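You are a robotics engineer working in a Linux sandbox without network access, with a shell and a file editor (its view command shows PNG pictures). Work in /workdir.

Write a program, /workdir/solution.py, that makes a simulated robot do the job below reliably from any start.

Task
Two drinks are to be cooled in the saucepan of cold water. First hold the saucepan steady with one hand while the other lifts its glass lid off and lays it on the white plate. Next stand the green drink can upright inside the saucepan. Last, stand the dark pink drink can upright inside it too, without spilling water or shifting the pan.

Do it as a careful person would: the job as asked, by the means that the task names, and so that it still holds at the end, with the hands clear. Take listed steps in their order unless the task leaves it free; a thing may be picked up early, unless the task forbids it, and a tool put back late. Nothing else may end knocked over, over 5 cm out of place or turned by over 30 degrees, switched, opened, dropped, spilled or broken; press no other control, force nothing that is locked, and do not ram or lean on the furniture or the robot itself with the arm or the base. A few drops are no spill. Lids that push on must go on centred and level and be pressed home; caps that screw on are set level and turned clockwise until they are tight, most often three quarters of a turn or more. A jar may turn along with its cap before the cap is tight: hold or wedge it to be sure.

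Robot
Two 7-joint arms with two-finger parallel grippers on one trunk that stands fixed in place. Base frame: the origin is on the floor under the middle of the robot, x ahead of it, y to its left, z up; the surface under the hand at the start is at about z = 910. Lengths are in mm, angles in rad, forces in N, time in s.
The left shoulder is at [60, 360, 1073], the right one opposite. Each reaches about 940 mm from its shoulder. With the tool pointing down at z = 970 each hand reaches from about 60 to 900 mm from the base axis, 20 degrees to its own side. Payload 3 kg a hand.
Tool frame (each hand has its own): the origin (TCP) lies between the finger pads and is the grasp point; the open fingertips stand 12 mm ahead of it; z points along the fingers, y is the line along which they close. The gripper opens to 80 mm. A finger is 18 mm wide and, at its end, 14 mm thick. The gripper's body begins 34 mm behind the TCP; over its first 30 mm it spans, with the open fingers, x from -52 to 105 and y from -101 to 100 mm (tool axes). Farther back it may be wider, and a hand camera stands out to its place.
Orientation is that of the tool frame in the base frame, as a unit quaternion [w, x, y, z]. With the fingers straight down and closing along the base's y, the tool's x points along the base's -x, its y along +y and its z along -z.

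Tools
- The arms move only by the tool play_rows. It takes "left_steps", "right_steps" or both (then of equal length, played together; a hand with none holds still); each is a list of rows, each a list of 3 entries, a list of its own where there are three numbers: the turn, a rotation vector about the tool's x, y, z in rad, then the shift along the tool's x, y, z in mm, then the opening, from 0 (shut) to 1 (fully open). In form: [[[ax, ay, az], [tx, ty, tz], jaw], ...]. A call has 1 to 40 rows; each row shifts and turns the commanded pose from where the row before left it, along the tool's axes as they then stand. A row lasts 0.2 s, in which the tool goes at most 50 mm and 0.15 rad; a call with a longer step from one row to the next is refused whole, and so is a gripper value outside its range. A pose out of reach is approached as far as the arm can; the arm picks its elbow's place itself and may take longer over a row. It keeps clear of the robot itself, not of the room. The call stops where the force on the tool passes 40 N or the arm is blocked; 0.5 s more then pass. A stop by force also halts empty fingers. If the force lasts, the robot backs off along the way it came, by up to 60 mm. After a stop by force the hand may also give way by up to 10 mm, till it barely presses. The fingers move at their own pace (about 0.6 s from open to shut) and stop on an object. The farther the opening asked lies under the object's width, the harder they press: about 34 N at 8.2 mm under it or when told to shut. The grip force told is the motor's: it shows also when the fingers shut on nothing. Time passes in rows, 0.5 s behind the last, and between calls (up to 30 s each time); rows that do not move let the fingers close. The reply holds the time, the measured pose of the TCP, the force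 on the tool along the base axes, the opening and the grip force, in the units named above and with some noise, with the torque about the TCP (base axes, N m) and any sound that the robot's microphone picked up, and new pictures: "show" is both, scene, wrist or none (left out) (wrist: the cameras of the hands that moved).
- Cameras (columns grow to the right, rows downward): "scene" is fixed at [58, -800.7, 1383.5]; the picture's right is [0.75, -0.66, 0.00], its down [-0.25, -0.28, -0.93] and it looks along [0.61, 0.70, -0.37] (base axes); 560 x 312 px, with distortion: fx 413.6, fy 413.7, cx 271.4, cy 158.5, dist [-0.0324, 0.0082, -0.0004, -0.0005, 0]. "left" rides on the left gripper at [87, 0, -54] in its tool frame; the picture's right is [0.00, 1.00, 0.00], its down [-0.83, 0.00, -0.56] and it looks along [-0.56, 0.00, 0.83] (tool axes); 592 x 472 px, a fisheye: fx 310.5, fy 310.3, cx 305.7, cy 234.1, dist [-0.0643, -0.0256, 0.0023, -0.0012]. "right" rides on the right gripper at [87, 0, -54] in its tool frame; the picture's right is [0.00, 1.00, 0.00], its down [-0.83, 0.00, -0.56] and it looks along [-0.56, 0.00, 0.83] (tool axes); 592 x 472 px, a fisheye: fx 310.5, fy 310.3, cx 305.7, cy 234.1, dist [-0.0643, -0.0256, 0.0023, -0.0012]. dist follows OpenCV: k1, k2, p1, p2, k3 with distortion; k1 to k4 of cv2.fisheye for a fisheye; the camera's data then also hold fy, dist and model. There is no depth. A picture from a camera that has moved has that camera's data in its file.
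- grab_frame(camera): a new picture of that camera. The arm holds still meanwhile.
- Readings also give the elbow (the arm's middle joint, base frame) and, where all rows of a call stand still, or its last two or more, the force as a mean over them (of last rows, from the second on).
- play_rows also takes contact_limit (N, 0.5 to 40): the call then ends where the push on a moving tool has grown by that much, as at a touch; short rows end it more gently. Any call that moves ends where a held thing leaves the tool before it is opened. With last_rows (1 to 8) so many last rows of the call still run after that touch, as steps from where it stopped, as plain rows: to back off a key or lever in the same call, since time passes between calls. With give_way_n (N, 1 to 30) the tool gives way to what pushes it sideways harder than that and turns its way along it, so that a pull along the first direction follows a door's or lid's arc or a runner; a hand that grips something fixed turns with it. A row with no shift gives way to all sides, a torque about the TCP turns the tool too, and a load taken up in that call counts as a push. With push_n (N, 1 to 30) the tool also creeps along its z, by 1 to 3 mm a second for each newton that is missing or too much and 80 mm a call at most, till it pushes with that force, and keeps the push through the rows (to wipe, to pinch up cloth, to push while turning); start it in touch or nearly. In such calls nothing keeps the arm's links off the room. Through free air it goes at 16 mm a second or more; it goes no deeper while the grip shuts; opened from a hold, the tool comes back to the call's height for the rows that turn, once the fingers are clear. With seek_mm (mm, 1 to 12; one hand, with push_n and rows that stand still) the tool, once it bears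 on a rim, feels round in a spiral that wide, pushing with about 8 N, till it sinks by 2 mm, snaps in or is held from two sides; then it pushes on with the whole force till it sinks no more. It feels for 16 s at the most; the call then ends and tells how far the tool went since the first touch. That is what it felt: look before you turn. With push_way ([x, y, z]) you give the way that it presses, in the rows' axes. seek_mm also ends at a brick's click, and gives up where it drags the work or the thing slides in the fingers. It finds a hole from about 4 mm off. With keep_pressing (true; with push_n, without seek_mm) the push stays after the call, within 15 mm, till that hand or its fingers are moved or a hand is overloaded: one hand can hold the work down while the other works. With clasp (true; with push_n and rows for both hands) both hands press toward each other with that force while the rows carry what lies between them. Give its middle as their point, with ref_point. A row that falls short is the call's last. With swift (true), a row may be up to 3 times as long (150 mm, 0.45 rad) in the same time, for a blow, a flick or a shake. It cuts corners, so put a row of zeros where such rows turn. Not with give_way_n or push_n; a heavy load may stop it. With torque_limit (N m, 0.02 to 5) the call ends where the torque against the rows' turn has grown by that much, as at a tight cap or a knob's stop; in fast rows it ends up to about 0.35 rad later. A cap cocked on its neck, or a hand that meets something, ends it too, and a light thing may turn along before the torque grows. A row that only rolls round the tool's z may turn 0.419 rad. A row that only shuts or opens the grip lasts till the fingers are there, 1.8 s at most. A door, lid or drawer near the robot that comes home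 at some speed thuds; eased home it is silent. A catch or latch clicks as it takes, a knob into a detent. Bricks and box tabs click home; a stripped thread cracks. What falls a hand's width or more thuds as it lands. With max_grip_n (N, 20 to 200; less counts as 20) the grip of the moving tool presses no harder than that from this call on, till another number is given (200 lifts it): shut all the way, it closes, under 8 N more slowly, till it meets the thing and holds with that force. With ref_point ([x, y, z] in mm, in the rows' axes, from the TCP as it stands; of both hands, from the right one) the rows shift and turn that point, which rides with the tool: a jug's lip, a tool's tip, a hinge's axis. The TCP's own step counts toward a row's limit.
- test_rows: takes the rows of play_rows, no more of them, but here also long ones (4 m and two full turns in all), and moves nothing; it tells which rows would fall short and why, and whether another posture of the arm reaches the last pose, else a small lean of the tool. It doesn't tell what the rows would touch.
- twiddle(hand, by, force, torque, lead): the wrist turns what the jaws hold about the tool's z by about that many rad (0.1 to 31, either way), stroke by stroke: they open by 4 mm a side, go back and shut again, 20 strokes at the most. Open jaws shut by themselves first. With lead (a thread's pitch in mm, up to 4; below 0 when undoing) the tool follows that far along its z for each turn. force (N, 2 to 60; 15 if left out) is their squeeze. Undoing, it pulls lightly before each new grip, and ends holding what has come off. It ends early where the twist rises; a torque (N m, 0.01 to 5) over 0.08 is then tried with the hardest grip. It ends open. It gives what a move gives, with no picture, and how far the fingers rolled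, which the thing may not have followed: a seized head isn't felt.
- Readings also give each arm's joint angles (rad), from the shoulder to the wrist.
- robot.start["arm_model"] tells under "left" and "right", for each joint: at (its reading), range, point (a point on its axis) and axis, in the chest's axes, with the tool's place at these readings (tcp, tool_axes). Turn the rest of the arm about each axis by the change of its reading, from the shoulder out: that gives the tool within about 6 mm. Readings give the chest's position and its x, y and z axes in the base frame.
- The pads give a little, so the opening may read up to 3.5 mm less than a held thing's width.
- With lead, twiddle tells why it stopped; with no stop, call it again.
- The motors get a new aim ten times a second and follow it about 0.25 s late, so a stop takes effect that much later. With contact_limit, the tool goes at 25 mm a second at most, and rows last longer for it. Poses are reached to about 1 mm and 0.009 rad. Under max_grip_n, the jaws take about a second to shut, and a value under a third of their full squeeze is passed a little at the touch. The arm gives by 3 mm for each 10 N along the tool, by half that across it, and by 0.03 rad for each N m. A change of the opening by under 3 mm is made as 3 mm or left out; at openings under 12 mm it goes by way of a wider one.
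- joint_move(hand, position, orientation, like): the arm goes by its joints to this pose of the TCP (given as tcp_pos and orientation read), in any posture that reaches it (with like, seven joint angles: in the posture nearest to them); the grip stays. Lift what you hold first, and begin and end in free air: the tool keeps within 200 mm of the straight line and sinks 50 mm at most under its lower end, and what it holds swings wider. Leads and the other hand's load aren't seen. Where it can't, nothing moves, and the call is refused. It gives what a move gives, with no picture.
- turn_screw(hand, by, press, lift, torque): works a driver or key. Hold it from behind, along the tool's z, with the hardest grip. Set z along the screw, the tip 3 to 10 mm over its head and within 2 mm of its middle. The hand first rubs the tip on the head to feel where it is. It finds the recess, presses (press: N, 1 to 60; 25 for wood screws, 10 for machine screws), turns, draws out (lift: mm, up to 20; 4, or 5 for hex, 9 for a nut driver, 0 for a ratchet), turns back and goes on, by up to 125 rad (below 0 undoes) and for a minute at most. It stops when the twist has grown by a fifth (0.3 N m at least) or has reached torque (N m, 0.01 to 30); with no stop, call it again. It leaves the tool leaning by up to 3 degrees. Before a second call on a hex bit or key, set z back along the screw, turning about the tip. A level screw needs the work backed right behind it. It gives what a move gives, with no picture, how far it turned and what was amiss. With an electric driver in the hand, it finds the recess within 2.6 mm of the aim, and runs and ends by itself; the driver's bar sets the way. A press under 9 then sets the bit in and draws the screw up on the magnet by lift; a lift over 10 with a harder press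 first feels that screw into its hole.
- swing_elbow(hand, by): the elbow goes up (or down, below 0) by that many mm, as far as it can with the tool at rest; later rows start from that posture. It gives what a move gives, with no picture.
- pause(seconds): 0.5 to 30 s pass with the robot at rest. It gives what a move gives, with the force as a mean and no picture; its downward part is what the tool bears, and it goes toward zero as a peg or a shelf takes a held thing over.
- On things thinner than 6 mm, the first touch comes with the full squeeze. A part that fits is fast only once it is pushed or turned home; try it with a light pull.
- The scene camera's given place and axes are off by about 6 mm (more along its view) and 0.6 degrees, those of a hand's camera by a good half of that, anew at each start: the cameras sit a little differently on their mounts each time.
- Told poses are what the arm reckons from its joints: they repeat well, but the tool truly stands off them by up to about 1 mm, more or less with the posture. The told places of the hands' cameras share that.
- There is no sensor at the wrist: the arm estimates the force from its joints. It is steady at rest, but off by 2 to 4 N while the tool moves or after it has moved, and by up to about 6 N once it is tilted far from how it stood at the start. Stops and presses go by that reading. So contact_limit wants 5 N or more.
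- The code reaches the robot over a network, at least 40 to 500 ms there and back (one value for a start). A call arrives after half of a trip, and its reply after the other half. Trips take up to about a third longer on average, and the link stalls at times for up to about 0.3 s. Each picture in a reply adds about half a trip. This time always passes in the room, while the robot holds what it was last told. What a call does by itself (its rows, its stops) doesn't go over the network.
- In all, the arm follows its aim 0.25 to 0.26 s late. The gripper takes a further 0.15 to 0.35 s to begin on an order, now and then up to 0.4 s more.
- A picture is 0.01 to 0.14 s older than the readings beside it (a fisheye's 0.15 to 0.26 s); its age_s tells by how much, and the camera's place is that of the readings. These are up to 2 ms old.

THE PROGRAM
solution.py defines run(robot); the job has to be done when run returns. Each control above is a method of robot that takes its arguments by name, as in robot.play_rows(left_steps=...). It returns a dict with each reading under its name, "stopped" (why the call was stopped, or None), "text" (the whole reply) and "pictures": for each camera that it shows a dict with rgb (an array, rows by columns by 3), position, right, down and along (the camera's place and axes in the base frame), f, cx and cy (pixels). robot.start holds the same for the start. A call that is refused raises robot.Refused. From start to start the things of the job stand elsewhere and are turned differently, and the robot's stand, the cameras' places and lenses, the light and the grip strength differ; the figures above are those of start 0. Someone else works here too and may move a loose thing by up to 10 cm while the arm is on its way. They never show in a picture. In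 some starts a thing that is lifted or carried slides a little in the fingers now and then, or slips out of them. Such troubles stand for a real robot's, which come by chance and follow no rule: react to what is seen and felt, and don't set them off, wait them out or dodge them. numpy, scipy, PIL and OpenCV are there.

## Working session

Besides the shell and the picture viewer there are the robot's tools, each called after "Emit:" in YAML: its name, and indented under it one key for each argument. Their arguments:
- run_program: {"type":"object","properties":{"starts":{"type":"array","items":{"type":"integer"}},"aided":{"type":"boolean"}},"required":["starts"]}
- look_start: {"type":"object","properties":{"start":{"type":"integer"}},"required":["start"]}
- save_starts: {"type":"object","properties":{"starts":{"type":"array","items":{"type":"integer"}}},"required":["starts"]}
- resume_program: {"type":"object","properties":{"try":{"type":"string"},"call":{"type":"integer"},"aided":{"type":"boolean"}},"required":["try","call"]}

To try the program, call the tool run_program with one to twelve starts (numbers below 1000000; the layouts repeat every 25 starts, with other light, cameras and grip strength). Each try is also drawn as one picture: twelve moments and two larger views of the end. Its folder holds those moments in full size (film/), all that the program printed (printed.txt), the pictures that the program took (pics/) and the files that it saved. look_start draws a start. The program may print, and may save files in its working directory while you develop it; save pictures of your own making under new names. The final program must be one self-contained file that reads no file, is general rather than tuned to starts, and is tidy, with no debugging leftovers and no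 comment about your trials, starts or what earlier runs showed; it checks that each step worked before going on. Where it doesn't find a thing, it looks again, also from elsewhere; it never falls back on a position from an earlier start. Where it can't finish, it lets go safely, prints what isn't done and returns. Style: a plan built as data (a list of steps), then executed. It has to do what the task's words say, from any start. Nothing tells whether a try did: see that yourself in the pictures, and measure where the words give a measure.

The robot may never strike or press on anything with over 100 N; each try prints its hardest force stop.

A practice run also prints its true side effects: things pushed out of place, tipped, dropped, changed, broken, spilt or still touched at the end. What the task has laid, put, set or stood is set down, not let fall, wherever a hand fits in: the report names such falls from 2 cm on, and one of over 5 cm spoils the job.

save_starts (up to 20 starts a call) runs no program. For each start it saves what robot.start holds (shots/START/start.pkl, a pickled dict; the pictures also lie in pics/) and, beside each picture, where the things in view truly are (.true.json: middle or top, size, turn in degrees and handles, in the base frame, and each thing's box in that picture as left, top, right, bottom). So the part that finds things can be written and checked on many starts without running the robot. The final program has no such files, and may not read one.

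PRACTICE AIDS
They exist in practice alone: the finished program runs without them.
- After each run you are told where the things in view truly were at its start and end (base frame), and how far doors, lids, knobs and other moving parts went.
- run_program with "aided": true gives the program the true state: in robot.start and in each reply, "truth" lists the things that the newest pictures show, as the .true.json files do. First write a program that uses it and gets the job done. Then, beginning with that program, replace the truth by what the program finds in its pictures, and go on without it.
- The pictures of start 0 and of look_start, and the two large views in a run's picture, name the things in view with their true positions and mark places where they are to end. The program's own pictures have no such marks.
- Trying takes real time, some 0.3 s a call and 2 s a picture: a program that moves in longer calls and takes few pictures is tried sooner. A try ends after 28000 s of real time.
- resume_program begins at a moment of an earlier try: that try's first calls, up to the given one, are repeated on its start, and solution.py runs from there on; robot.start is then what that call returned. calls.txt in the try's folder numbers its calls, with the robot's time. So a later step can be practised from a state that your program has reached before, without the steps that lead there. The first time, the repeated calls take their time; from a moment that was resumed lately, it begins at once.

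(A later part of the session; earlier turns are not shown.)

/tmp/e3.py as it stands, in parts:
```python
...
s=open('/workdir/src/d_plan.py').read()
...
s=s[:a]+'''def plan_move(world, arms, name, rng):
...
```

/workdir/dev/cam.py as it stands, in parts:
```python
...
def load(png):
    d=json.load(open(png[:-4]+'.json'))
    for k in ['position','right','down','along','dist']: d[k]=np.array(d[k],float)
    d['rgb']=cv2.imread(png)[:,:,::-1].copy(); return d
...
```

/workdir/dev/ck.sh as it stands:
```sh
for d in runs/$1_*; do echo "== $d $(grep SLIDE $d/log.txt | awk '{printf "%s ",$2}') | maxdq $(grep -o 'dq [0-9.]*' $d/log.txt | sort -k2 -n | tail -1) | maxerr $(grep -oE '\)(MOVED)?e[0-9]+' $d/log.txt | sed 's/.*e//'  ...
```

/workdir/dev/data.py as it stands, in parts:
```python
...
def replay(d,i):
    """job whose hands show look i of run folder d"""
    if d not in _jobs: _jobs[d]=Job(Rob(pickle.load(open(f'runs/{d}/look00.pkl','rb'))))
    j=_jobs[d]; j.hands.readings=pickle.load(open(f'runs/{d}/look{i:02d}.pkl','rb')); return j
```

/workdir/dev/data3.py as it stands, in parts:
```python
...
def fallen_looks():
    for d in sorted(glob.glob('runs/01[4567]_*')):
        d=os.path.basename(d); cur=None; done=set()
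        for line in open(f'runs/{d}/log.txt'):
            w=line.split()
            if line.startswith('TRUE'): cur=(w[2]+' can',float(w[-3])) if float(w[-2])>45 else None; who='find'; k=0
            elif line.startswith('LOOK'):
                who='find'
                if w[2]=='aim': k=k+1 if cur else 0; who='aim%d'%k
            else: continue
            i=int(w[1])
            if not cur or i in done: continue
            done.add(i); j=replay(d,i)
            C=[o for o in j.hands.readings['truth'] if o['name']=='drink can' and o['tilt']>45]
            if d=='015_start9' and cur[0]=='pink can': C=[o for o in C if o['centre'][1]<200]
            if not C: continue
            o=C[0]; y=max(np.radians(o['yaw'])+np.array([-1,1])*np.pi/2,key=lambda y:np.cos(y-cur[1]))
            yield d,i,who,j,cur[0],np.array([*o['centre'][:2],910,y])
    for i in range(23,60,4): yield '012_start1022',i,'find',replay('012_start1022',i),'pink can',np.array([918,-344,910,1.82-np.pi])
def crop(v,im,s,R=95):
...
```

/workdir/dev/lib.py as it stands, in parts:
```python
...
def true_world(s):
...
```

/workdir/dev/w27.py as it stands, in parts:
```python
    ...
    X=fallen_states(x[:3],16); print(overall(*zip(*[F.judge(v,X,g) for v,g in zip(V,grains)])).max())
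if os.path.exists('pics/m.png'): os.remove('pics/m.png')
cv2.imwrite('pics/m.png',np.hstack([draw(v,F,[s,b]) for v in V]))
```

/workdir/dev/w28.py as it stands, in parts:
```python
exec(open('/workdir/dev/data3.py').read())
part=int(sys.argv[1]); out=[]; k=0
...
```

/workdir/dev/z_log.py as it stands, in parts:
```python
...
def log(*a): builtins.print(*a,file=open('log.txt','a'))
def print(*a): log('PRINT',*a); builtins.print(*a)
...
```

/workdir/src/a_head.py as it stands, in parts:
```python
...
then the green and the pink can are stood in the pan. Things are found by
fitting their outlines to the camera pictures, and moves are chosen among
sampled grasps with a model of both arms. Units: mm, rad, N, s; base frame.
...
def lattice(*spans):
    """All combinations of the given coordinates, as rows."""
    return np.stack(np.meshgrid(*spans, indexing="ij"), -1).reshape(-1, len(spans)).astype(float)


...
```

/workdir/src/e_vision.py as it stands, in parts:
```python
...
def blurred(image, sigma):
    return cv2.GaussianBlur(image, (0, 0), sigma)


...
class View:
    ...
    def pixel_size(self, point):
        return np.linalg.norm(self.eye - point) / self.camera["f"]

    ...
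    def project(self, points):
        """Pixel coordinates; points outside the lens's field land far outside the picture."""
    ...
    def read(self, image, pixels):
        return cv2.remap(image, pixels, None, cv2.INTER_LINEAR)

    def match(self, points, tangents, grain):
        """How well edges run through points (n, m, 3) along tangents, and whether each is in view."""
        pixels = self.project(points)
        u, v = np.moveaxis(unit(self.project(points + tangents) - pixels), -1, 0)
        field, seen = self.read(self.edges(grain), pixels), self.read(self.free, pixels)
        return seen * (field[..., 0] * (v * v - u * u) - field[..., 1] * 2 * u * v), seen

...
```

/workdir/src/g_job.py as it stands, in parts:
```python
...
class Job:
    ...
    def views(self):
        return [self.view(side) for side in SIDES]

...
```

```bash
cd /workdir && sh dev/ck.sh 018 0 | grep ==; echo; awk '/PLAN_MOVE .* pink/{f=1} f' runs/018_start130020/log.txt | grep -v travel | sed -E 's/ (LID|lid|PLA|pla)\([^)]*\)//g' | cut -c1-150 | head -62
```

```text
== runs/018_start100006 0.0 0 -0.5 -0.5 0.0 0.0  | maxdq dq 0.42 | maxerr 
== runs/018_start110012 -0.5 0 0.0 0.0 -0.5 1.0  | maxdq dq 0.18 | maxerr 
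== runs/018_start120014 0.0 0.5 0.0 0.0 -0.5 0.0  | maxdq dq 0.18 | maxerr 
== runs/018_start130020 -0.5 -0.5 0.0 0.5 0.0 -0.5  | maxdq dq 0.17 | maxerr 
== runs/018_start140024 -0.5 0 0.0 0.0 19.5 0.5 4.5  | maxdq dq 0.23 | maxerr 
== runs/018_start150016 -0.5 -1.0 0.0 1.0 -0.5 0.0  | maxdq dq 0.26 | maxerr 
== runs/018_start160004 0.0 0.0 0.0 0.0 0.5 0.0  | maxdq dq 0.31 | maxerr 
== runs/018_start170002 0.0 0.0 28 -0.5 0.5 3.5 0.0 0.0  | maxdq dq 0.17 | maxerr 
== runs/018_start180007 0.0 0 0.0 -0.5 0.0 0.0  | maxdq dq 0.12 | maxerr 
== runs/018_start190008 -0.5 -1.5 -0.5 -1.0 0 0 0.5 10.0  | maxdq dq 0.80 | maxerr 
== runs/018_start200015 0.0 0 0.5 1.0 0.5  | maxdq dq 0.20 | maxerr 
== runs/018_start210022 0.5 0.0 0.0 0.0 0.0 -0.5 1.5  | maxdq dq 0.16 | maxerr 

PLAN_MOVE left pink can c1.6 lean40 sl0 cam-0.6
LOOK 17 aim  GRE(668,196) PIN(880,499) PAN(632,217,-22d)
  143.6 close_in l [834.2, 485.3, 1077.0] F [0.0, -0.4, -1.1] w 79.8 0.1    
LOOK 18 aim  GRE(668,196) PIN(880,499) PAN(632,218,-22d)
  148.9 close_in l [877.7, 498.6, 1022.9] F [-0.7, -1.6, -1.5] w 79.8 0.0    
LOOK 19 aim  GRE(665,197) PIN(879,499) PAN(632,218,-22d)
  151.0 close_in l [876.7, 498.3, 1023.0] F [-0.4, -0.4, -0.5] w 79.8 0.1    
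  152.6 grip l [877.0, 498.3, 1023.1] F [-0.2, 0.1, -0.4] w 57.6 33.2    
  155.7 carry l [875.9, 498.0, 1057.3] F [-0.8, -0.1, 4.6] w 47.4 31.5    
  157.0 lower l [876.1, 498.2, 1057.2] F [-0.3, -0.9, -1.7] w 37.8 0.1  STOP stopped in row 3 (left hand): the force   
  165.4 lower l [876.4, 497.9, 1003.3] F [-0.9, -0.8, -1.0] w 0.0 22.8    
PRINT Trying to stand the pink can in the pan: the load did not come to stand where it should.
  166.6 grip r [640.8, -23.3, 1268.4] F [0.3, 0.2, 0.6] w 79.8 0.0    
  168.7 grip l [876.4, 498.0, 1003.3] F [-0.9, -0.8, -1.0] w 79.5 0.2    
  172.5 release l [787.5, 432.2, 1163.3] F [-0.4, -0.3, -1.8] w 79.5 0.0    
LOOK 21 find  GRE(665,197) pin(879,499) PAN(631,216,-21d)
LOOK 22 find  GRE(665,197) pin(879,499) PAN(632,215,-19d)
SEEK ('pink can', True, Thing(foot=array([964.3, 511.1, 910. ]), yaw=np.float64(0.1255340313994468), fallen=True, lost=False, blur=inf))
LOOK 22 find  GRE(665,197) PIN(964,511) PAN(632,215,-19d)
PLAN_MOVE left pink can c21.4 lean45 sl2 cam0.7
LOOK 23 aim  GRE(665,197) PIN(962,510) PAN(633,217,-21d)
  204.4 close_in l [866.9, 498.7, 991.9] F [-0.5, -0.6, -0.4] w 79.5 0.1    
LOOK 24 aim  GRE(665,196) PIN(962,509) PAN(633,216,-21d)
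  211.1 close_in l [916.5, 502.8, 941.0] F [-0.2, 0.4, -1.2] w 79.5 0.1    
  212.7 grip l [916.4, 502.9, 941.2] F [-0.3, 0.1, -1.5] w 57.6 33.0    
  217.2 set_right l [777.0, 454.4, 947.3] F [1.4, -0.4, -3.4] w 57.0 31.3    
  219.3 lower l [777.2, 454.6, 945.8] F [0.8, -1.0, -1.4] w 57.0 31.5  STOP stopped in row 7 (left hand): the force   
  220.8 grip l [777.2, 454.6, 945.7] F [0.8, -0.7, -1.5] w 80.1 0.1    
  224.8 release l [721.9, 446.0, 1164.7] F [-0.7, 0.3, -2.6] w 80.1 0.1    
LOOK 25 find  GRE(666,197) pin(825,463) PAN(632,216,-20d)
LOOK 26 find  GRE(666,197) pin(825,463) PAN(633,216,-19d)
SEEK ('pink can', True, Thing(foot=array([837.8, 464.8, 910. ]), yaw=np.float64(0.146571154978325), fallen=True, lost=False, blur=inf))
LOOK 26 find  GRE(666,197) PIN(838,465) PAN(633,216,-19d)
PLAN_MOVE left pink can c14.5 lean24 sl-2 cam0.4
LOOK 27 aim  GRE(665,196) PIN(833,464) PAN(633,216,-20d)
  258.1 close_in l [765.4, 452.2, 1006.3] F [-0.7, -0.4, 0.2] w 80.1 0.2    
LOOK 28 aim  GRE(665,197) PIN(834,465) PAN(633,218,-20d)
  264.8 close_in l [794.3, 458.9, 943.2] F [-0.4, -0.5, -1.2] w 80.1 0.1    
  266.4 grip l [794.3, 459.1, 943.3] F [-0.3, -0.6, -1.6] w 57.9 32.7    
  271.7 set_right l [701.8, 430.7, 947.3] F [-1.2, -0.9, -3.9] w 57.3 31.8    
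  273.9 lower l [701.2, 430.5, 942.8] F [0.1, 1.0, 1.0] w 57.3 31.3  STOP stopped in row 8 (left hand): the force   
  275.4 grip l [701.2, 430.6, 942.9] F [-0.4, 1.0, 0.3] w 80.1 0.1    
  279.4 release l [710.2, 399.7, 1164.8] F [-0.9, 0.9, 0.2] w 80.1 0.1    
LOOK 29 find  GRE(665,197) pin(697,471) PAN(633,216,-20d)
LOOK 30 find  GRE(667,198) pin(697,471) PAN(633,215,-20d)
SEEK ('pink can', True, Thing(foot=array([693.2, 471.1, 910. ]), yaw=np.float64(1.7413888448345238), fallen=True, lost=False, blur=inf))
LOOK 30 find  GRE(667,198) PIN(693,471) PAN(633,215,-20d)
PLAN_MOVE left pink can c1.8 lean25 sl-2 cam0.4
LOOK 31 aim  GRE(667,198) PIN(691,472) PAN(633,215,-20d)
  307.3 close_in l [675.9, 541.3, 1006.2] F [0.6, 1.1, -2.0] w 80.1 0.0    
LOOK 32 aim  GRE(667,198) PIN(691,472) PAN(633,215,-20d)
  313.4 close_in l [683.1, 512.9, 942.2] F [-0.1, 1.5, -1.3] w 80.1 0.0    
  315.5 grip l [683.1, 512.8, 942.4] F [-0.1, 2.2, -1.6] w 57.6 33.0    
  320.7 set_right l [686.6, 481.5, 1022.8] F [-0.2, -1.7, -3.3] w 57.3 32.2    
  322.4 lower l [686.4, 481.7, 1021.2] F [0.1, -1.5, -2.9] w 57.3 31.9  STOP stopped in row 5 (left hand): the force   
  324.0 grip l [686.4, 481.8, 1021.3] F [0.3, -1.0, 0.7] w 80.1 0.1    
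  327.1 release l [641.5, 424.5, 1165.1] F [0.7, -1.3, 0.2] w 80.1 0.1    
LOOK 33 find  GRE(665,196) pin(692,484) PAN(632,216,-20d)
LOOK 34 find  GRE(666,199) pin(692,484) PAN(633,215,-19d)
SEEK ('pink can', True, Thing(foot=array([693.2, 490.2, 910. ]), yaw=np.float64(0.0), fallen=False, lost=False, blur=inf))
LOOK 34 find  GRE(666,199) PIN(693,490) PAN(633,215,-19d)
PLAN_MOVE left pink can c1.3 lean21 sl0 cam-0.4
```

```bash
cd /workdir && awk '/PLAN_MOVE .* pink/{f=1} f' runs/018_start200015/log.txt | grep -v travel | sed -E 's/ (LID|lid|PLA|pla)\([^)]*\)//g' | cut -c1-150 | head -42
```

```text
PLAN_MOVE right pink can c2.1 lean51 sl0 cam-0.8
LOOK 17 aim  GRE(419,-140) PIN(884,-265) PAN(436,-173,-177d)
  144.8 close_in r [827.1, -273.1, 1066.8] F [0.2, -0.4, -0.7] w 80.0 0.1    
LOOK 18 aim  GRE(419,-140) PIN(884,-265) PAN(436,-173,-177d)
  150.4 close_in r [879.7, -265.4, 1022.0] F [0.9, -1.8, -0.3] w 80.0 0.1    
LOOK 19 aim  GRE(419,-140) pin(884,-265) PAN(436,-173,-177d)
PRINT Trying to stand the pink can in the pan: the pink can is not where it was.
  153.3 grip l [545.2, -17.8, 1329.2] F [-1.0, 2.2, 0.4] w 80.0 0.1    
  154.7 grip r [879.7, -265.4, 1022.2] F [0.9, -1.7, -0.3] w 80.0 0.0    
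  159.7 release r [789.7, -317.5, 1264.5] F [0.6, -2.2, -1.2] w 80.0 0.1    
LOOK 20 find  GRE(419,-140) pin(884,-265) PAN(436,-173,-177d)
LOOK 21 find  GRE(419,-140) pin(884,-265) PAN(436,-173,-177d)
SEEK ('pink can', True, Thing(foot=array([ 882.8, -258.9,  910. ]), yaw=np.float64(0.0), fallen=False, lost=False, blur=inf))
LOOK 21 find  GRE(419,-140) PIN(883,-259) PAN(436,-173,-177d)
PLAN_MOVE right pink can c2.5 lean46 sl0 cam-0.7
LOOK 22 aim  GRE(419,-140) PIN(881,-259) PAN(436,-173,-177d)
  183.5 close_in r [830.6, -276.0, 1072.6] F [-0.2, -0.1, -0.3] w 80.0 0.0    
LOOK 23 aim  GRE(419,-140) PIN(882,-259) PAN(436,-173,-177d)
  189.2 close_in r [879.0, -259.2, 1022.7] F [-0.5, 0.2, -0.1] w 80.0 0.1    
LOOK 24 aim  GRE(419,-140) PIN(882,-259) PAN(436,-173,-177d)
  191.8 close_in r [879.0, -259.3, 1022.8] F [-0.4, 0.2, -0.1] w 80.0 0.1    
  193.5 grip r [879.1, -259.5, 1022.8] F [-0.6, -0.7, -0.2] w 57.6 33.1    
  196.4 carry r [879.8, -259.1, 1051.4] F [0.4, 0.3, -3.1] w 57.6 32.8    
SLIDE_BETWEEN 0.5
  200.4 carry r [812.1, -282.2, 1219.0] F [-0.3, 0.5, 0.3] w 3.8 0.0  STOP stopped in row 10 (right hand): the held ['heard'] 
PRINT Trying to stand the pink can in the pan: the right hand was held up: stopped in row 10 (right hand): the held thing left the tool.
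  201.7 grip l [404.6, -66.4, 1362.1] F [-1.8, 0.9, -1.0] w 80.0 0.1    
  203.6 grip r [812.2, -282.2, 1218.7] F [-0.1, 0.2, -0.4] w 80.0 0.1    
LOOK 27 find  GRE(422,-137) pin(882,-259) PAN(440,-169,-177d)
LOOK 28 find  GRE(422,-137) pin(882,-259) PAN(440,-169,-177d)
SEEK ('pink can', True, Thing(foot=array([ 919.3, -136.9,  910. ]), yaw=np.float64(1.8737465873483061), fallen=True, lost=False, blur=inf))
LOOK 28 find  GRE(422,-137) PIN(919,-137) PAN(440,-169,-177d)
PLAN_MOVE None
PRINT Trying to stand the pink can in the pan: neither hand has a way to move the pink can.
  226.4 grip l [410.6, 370.0, 1299.1] F [-1.8, -0.6, -0.3] w 80.0 0.1    
  227.7 grip r [698.9, -234.4, 1267.1] F [-0.7, -0.3, -1.2] w 80.0 0.0    
LOOK 29 find  GRE(422,-137) pin(919,-137) PAN(440,-168,-175d)
LOOK 30 find  GRE(422,-137) pin(919,-137) PAN(440,-168,-175d)
SEEK ('pink can', True, Thing(foot=array([ 917.8, -136.7,  910. ]), yaw=np.float64(1.8774861595178445), fallen=True, lost=False, blur=inf))
LOOK 30 find  GRE(422,-137) PIN(918,-137) PAN(440,-168,-175d)
PLAN_MOVE None
PRINT Trying to stand the pink can in the pan: neither hand has a way to move the pink can.
```

```bash
cd /workdir && cat > dev/slips.py <<'EOF'
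import glob,re,sys
for f in sorted(glob.glob('runs/%s*/log.txt'%sys.argv[1])):
    L=open(f).read().split('\n'); plan=''; cur=[]
    def flush():
        t=' '.join(cur)
        ws=[float(x) for x in re.findall(r'w([\d.]+)/',t)]; ss=[float(x) for x in re.findall(r's(-?[\d.]+)',t)]
        if len(ws)>1 and (min(ws)<ws[0]-2 or max(ss+[0])>3): print(f.split('/')[1][:3],f.split('start')[1].split('/')[0],plan0,t)
    for l in L:
        if l.startswith('PLAN'): plan=' '.join(re.findall(r'(lid|green|pink)[^/]*?(lean\d+)',l.split('/')[-1])[0]) if 'lean' in l else ''
        m=re.match(r'\s+([\d.]+) (\w+) (\w) \[(.*?)\] F \[(.*?)\] w ([\d.]+) ([\d.]+)(.*)',l)
        if m:
            t,who,h,p,F,w,g,rest=m.groups(); z=float(p.split(',')[2])
            if who=='grip':
                if cur: flush(); cur=[]
                if 30<float(w)<70: cur=[f'w{w}/{float(g):.0f}']; z0=z; plan0=plan
            elif cur: cur.append(f"{who[0]}{z-z0:+.0f} w{float(w):.0f}/{float(g):.0f}"+('!' if 'STOP' in rest else ''))
        elif l.startswith('SLIDE') and cur: cur.append('s'+l.split()[1])
EOF
python3 dev/slips.py 0 | cut -c1-190
```

```text
010 16 pink lean9 w57.8/21 c+29 w57/21 s21.5 l+21 w57/21!
011 38 pink lean27 w57.4/30 c+29 w57/29 s-0.5 c+92 w0/21!
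011 38 pink lean24 w57.4/30 c+29 w53/27 s27.5 l+28 w53/28!
011 38 pink lean27 w58.1/29 c+28 w57/29 s21.5 l+21 w56/29!
011 38 pink lean30 w57.6/29 c+29 w52/12 s29.5 l+29 w52/28!
012 1022 pink lean41 w57.2/28 c+29 w57/28 s0.0 c+139 w9/0!
012 107020 pink lean42 w57.3/23 c+28 w57/23 s0.5 c+175 w57/23 c+174 w57/22 s5.5 l+175 w57/23 l+25 w57/23 l+11 w57/23!Traceback (most recent call last):
  File "/workdir/dev/slips.py", line 9, in <module>
    if l.startswith('PLAN'): plan=' '.join(re.findall(r'(lid|green|pink)[^/]*?(lean\d+)',l.split('/')[-1])[0]) if 'lean' in l else ''
                                           ~~~~~~~~~~~~~~~~~~~~~~~~~~~~~~~~~~~~~~~~~~~~~~~~~~~~~~~~~~~~~~~^^^
IndexError: list index out of range
```

```bash
cd /workdir && cat > dev/w30.py <<'EOF'
exec(open('/workdir/dev/data3.py').read())
ims=[]
for a in sys.argv[1:]:
    d,i,h=a.split(':'); r=pickle.load(open(f'runs/{d}/look{int(i):02d}.pkl','rb')); h={'l':'left','r':'right'}[h]
    im=np.uint8(255*(r['pictures'][h]['rgb'][:,:,::-1]/255)**.75); im=cv2.resize(im,None,fx=.7,fy=.7,interpolation=cv2.INTER_AREA); cv2.putText(im,a[9:],(4,14),0,.5,(0,255,255),1); ims.append(im)
while len(ims)%3: ims.append(0*ims[0])
if os.path.exists('pics/m.png'): os.remove('pics/m.png')
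cv2.imwrite('pics/m.png',np.vstack([np.hstack(ims[k:k+3]) for k in range(0,len(ims),3)]))
EOF
python3 dev/w30.py 018_start130020:{19:l,20:l,22:l} 018_start200015:{19:r,26:r,28:r}
```

```text
(no output)
```

View /workdir/pics/m.png

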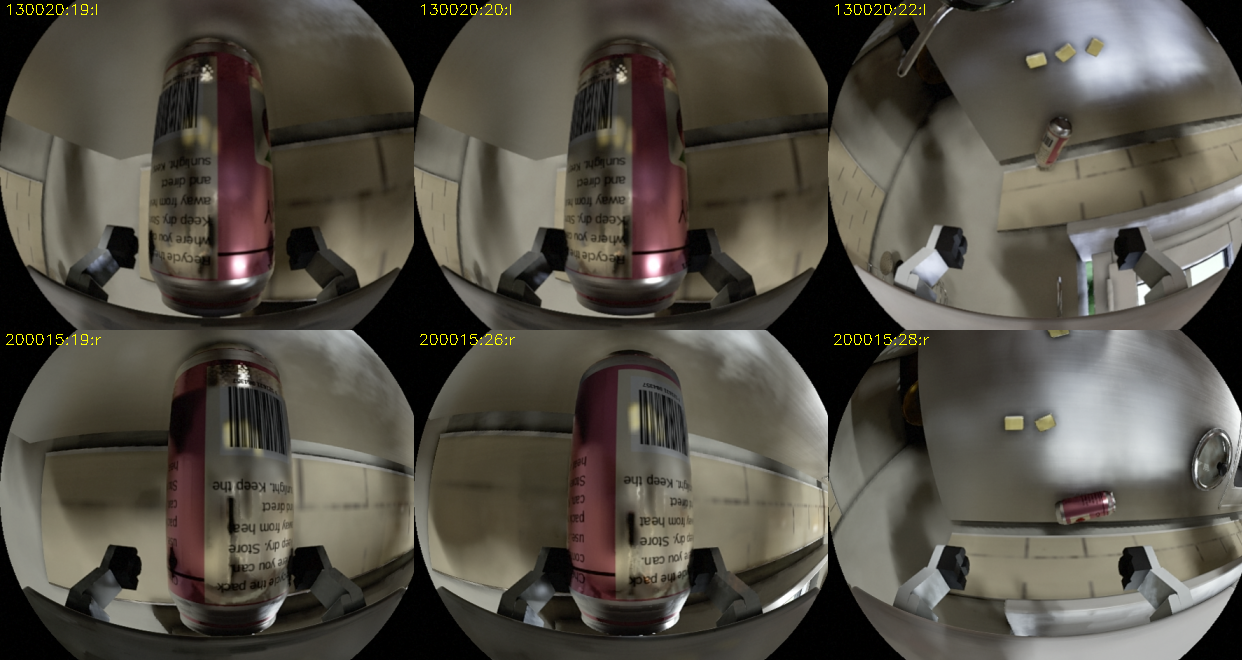

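```bash
cd /workdir && sed -i "s/l.split('\/')\[-1\])\[0\]) if 'lean' in l else ''/l.split('\/')[-1])[0]) if re.search('(lid|green|pink)[^\/]*lean',l) else ''/" dev/slips.py && python3 dev/slips.py 0 | cut -c1-170 | tail -n +8; grep -A12 "left the tool" runs/018_start170002/log.txt | grep -E "SEEK|LOOK" | cut -c1-140; grep -B3 -A12 "left the tool" runs/018_start210022/log.txt | grep -E "SEEK|carry" | cut -c1-140; grep -h -B4 -A1 "nowhere" runs/018_start150016/log.txt | cut -c1-140; grep -B3 "not where" runs/018_start{110012,140024}/log.txt | cut -c10-150
```

```text
LOOK 22 find  LID(556,150) PLA(558,152) gre(827,100) PIN(717,-57) PAN(411,-125,-91d)
LOOK 23 find  LID(556,150) PLA(558,152) gre(827,100) PIN(717,-56) PAN(410,-124,-91d)
SEEK ('green can', True, Thing(foot=array([819.8, 102. , 910. ]), yaw=np.float64(0.0), fallen=False, lost=False, blur=inf))
LOOK 23 find  LID(556,150) PLA(558,152) GRE(820,102) PIN(717,-56) PAN(410,-124,-91d)
  151.1 carry r [924.1, -249.7, 1050.7] F [-0.4, 0.9, -4.1] w 57.2 28.1    
  154.0 carry r [884.1, -256.3, 1132.1] F [-0.4, 0.7, 0.0] w 0.0 20.8  STOP stopped in row 6 (right hand): the held   
SEEK ('pink can', True, Thing(foot=array([ 893.5, -338.5,  910. ]), yaw=np.float64(1.591748683538146), fallen=True, lost=False, blur=inf))
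  87.1 release l [188.1, -48.3, 1164.9] F [1.6, -1.2, -3.5] w 80.0 0.2    
LOOK 10 find  LID(329,242) PLA(327,241) GRE(754,-88) PIN(619,87) PAN(405,-156,139d)
LOOK 10 find  LID(329,242) PLA(327,241) GRE(754,-88) PIN(619,87) PAN(405,-156,139d)
PLAN_MOVE left green can c3.2 lean48 sl0 cam-0.7
PRINT Trying to stand the green can in the pan: the right arm has nowhere to look from.
  100.3 grip r [405.1, -21.0, 1299.7] F [0.9, 1.4, 1.5] w 80.0 0.1    
  101.5 grip l [188.1, -48.3, 1164.8] F [1.6, -1.2, -3.5] w 80.0 0.1    
LOOK 11 find  LID(329,242) PLA(327,241) GRE(754,-87) PIN(619,87) PAN(405,-156,139d)
PLAN_MOVE left green can c2.7 lean51 sl0 cam-0.8
PRINT Trying to stand the green can in the pan: the right arm has nowhere to look from.
  112.5 grip r [405.1, -21.0, 1299.7] F [0.9, 1.3, 1.6] w 80.0 0.1    
start110012/log.txt-LOOK 4 aim  LID(576,114) PLA(584,345) GRE(876,261) PIN(892,62) pan(575,115,-2d)
start110012/log.txt-  58.0 close_in l [548.9, 124.8, 1104.8] F [-3.1, -1.1, 0.5] w 80.1 0.1    
start110012/log.txt-LOOK 5 aim  lid(576,114) PLA(584,345) GRE(876,262) PIN(892,62) pan(575,115,-2d)
start110012/log.txt:PRINT Trying to hold the pan and lay its lid on the plate: the lid is not where it was.

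start140024/log.txt-LOOK 13 aim  LID(785,287) pla(784,285) GRE(820,101) PAN(529,-314,104d) PIN(908,97)
start140024/log.txt-  132.9 close_in l [817.7, 100.1, 1023.5] F [-2.2, 1.9, 2.0] w 80.0 0.1    
start140024/log.txt-LOOK 14 aim  LID(784,286) pla(784,285) gre(820,101) PAN(529,-315,104d) PIN(908,97)
start140024/log.txt:PRINT Trying to stand the green can in the pan: the green can is not where it was.Traceback (most recent call last):
  File "/workdir/dev/slips.py", line 9, in <module>
    if l.startswith('PLAN'): plan=' '.join(re.findall(r'(lid|green|pink)[^/]*?(lean\d+)',l.split('/')[-1])[0]) if re.search('(lid|green|pink)[^/]*lean',l) else ''
                                           ~~~~~~~~~~~~~~~~~~~~~~~~~~~~~~~~~~~~~~~~~~~~~~~~~~~~~~~~~~~~~~~^^^
IndexError: list index out of range
```

```bash
cd /workdir && sed -i "s/\*lean',l) else/*lean',l.split('\/')[-1]) else/; s/(lean\\\\d+)/(lean\\\\w+)/" dev/slips.py && python3 dev/slips.py 0 | cut -c1-170 | tail -n +8; python3 dev/w30.py 018_start110012:{4:l,5:l} 018_start140024:14:l
```

```text
012 74012 pink lean44 w57.7/24 c+30 w50/23 s58.5 l+38 w0/19!
014 4 pink lean17 w59.4/21 s+79 w57/21 l+77 w57/21!
015 11 green lean8 w57.8/42 c+27 w57/42 s13.5 l+14 w57/42!
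015 19 green lean27 w60.0/21 s+80 w57/20 l+80 w57/19!
015 38 pink lean22 w60.7/29 s+78 w58/26 l+77 w58/26!
015 5 pink lean21 w60.1/40 s+79 w58/40 l+77 w58/40!
016 23 green lean35 w57.2/37 c+30 w49/6 s0 l+14 w0/28 l-19 w0/28
016 23 green lean22 w60.4/36 s+78 w58/34 l+78 w58/34!
016 33 lid lean0 w40.4/44 c+27 w40/44 s0.0 c+106 w30/0! c+27 w0/30 l+14 w0/29 l-6 w0/30!
016 33 green lean12 w57.7/44 c+31 w51/43 s0 l+32 w51/42! l+32 w51/41!
016 33 pink lean26 w59.2/44 s+5 w57/36 l+0 w57/35!
017 23 lid lean2 w40.8/37 c+27 w0/26!
017 34 lid lean14 w40.6/21 c+24 w41/21 s0.0 c+30 w41/21 c+31 w41/21 s8.5 c+26 w41/21 l+21 w41/21 l+0 w41/21!
018 130020 pink lean40 w57.6/33 c+34 w47/32 l+34 w38/0! l-20 w0/23
018 140024 pink lean45 w57.8/22 c+28 w57/20 s19.5 l+20 w57/21!
018 140024 pink lean33 w57.6/22 c+28 w58/22 s0.5 c+175 w57/22 c+174 w57/21 s4.5 l+176 w57/22 l+23 w57/21 l+10 w57/22!
018 170002 green lean58 w57.3/27 c+29 w52/26 s28 l+29 w52/26!
018 170002 green lean57 w57.3/27 c+29 w57/27 s-0.5 c+78 w0/20!
018 170002 green lean53 w57.3/27 c+27 w57/27 s0.5 c+129 w57/27 c+130 w57/26 s3.5 l+129 w57/27 l+23 w57/27 l+9 w57/27!
018 190008 pink lean54 w57.5/44 c+28 w54/43 s0 l+24 w54/43! l+24 w54/43!
018 190008 pink lean56 w57.5/44 c+29 w53/42 s0 l+27 w53/43! l+27 w53/42!
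018 190008 pink lean57 w57.5/44 c+29 w58/44 s0.5 c+129 w58/44 c+130 w57/43 s10.0 l+131 w57/43 l+29 w57/43 l+15 w57/43!
018 200015 pink lean46 w57.6/33 c+29 w58/33 s0.5 c+196 w4/0!
018 210022 pink lean41 w57.2/28 c+28 w57/28 s0.0 c+109 w0/21!
```

View /workdir/pics/m.png

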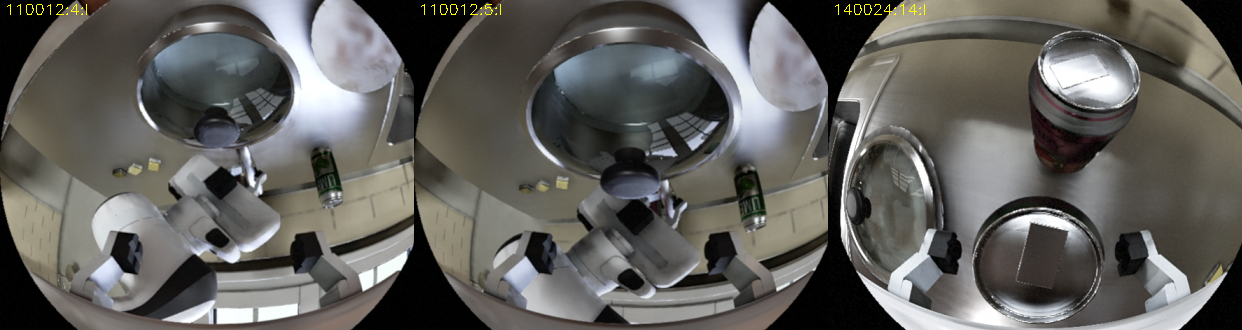

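```bash
cd /workdir && cat dev/tright.py; python3 - <<'EOF'
import json,glob
for o in json.load(open('/workdir/shots/15/pics/000_right.true.json'))['things']:
    if 'tablet' in o['name']: print(o); break
EOF
cat > dev/w31.py <<'EOF'
exec(open('/workdir/dev/data3.py').read())
ims=[]
for d,i in (('018_start130020',22),('018_start200015',28),('018_start210022',22),('012_start1022',27),('015_start5',29),('017_start32',56)):
    j=replay(d,i); st,w=true_world(int(d.split('start')[1])%25)
    c=np.array([800,400,924.]) if '020' in d else np.array([w.edge+420,-200,924.])
    v=min(j.views(),key=lambda v:v.pixel_size(c)); sp=np.arange(-300,300,3); P=(c+lattice(sp[::-1],sp[::-1],[0])).reshape(200,200,3)
    rgb=v.read(np.float32(v.camera['rgb']),v.project(P)); L=np.log(rgb+10); y=np.minimum(L[...,0],L[...,1])-L[...,2]; g=blurred(y,2.5)-blurred(y,9)
    ims.append(np.vstack([np.uint8(255*(rgb[...,::-1]/255)**.7),np.uint8(np.clip(g*800,0,255))[...,None].repeat(3,2)]))
if os.path.exists('pics/m.png'): os.remove('pics/m.png')
cv2.imwrite('pics/m.png',np.hstack(ims))
EOF
python3 dev/w31.py
```

```text
exec(open('/workdir/dev/lib.py').read())
from collections import Counter as C
tot=C()
for s in map(int,sys.argv[1:]):
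    st,w=true_world(s); arms={h:Arm(h,st) for h in SIDES}; rng=np.random.default_rng(s); m=f'{s:2d}'; t=time.time()
    w.things['lid']=Thing(w.places_for('lid')[0]); w.things[CANS[0]]=Thing(w.places_for(CANS[0])[0]); n=CANS[1]; f=w.things[n].foot
    sh=min((a.shoulder for a in arms.values()),key=lambda p:level_distance(p,f)); r2=np.random.default_rng(s)
    for k in range(3):
        while True:
            y=r2.uniform(-np.pi,np.pi); c=f+30*heading(bearing(sh-f))+r2.uniform(-20,100)*heading(y)+r2.normal(0,30)*heading(y+1.57)
            sp=c+29*UP+np.array([-40,0,40])[:,None]*heading(y)
            if w.thing_gap(w.others(n),sp).min()>29 and w.depth(sp).max()<WALL_DEPTH-29 and w.depth(sp).min()>20: break
        w.things[n]=Thing(c,y,True); m+=f' | d{level_distance(c,sh):.0f} a{np.degrees((y-bearing(c-sh)+np.pi)%(2*np.pi)-np.pi):.0f} w{WALL_DEPTH-w.depth(c):.0f} '; res='many'
        for it in range(4):
            try: mo=plan_move(w,arms,n,rng)
            except Trouble: res='NONE%d'%it; break
            if not w.things[n].fallen: res='ok%d'%it; break
            a=mo.poses['down'][1]@mo.poses['grasp'][1].T@heading(w.things[n].yaw)
            w.things[n]=Thing(mo.place,bearing(a),a[2]<0.5); m+=f'c{mo.cost:.0f} '
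        m+=res; tot[res]+=1
    print(m,'%.0fs'%(time.time()-t),flush=True)
print(tot)
{'name': 'dishwasher tablet', 'centre': [730.0, -291.0, 917.0], 'size': [36.0, 26.0, 15.0], 'yaw': 90.0, 'tilt': 0, 'foot_top_z': [910.0, 925.0], 'box': [364, 209, 389, 226]}
```

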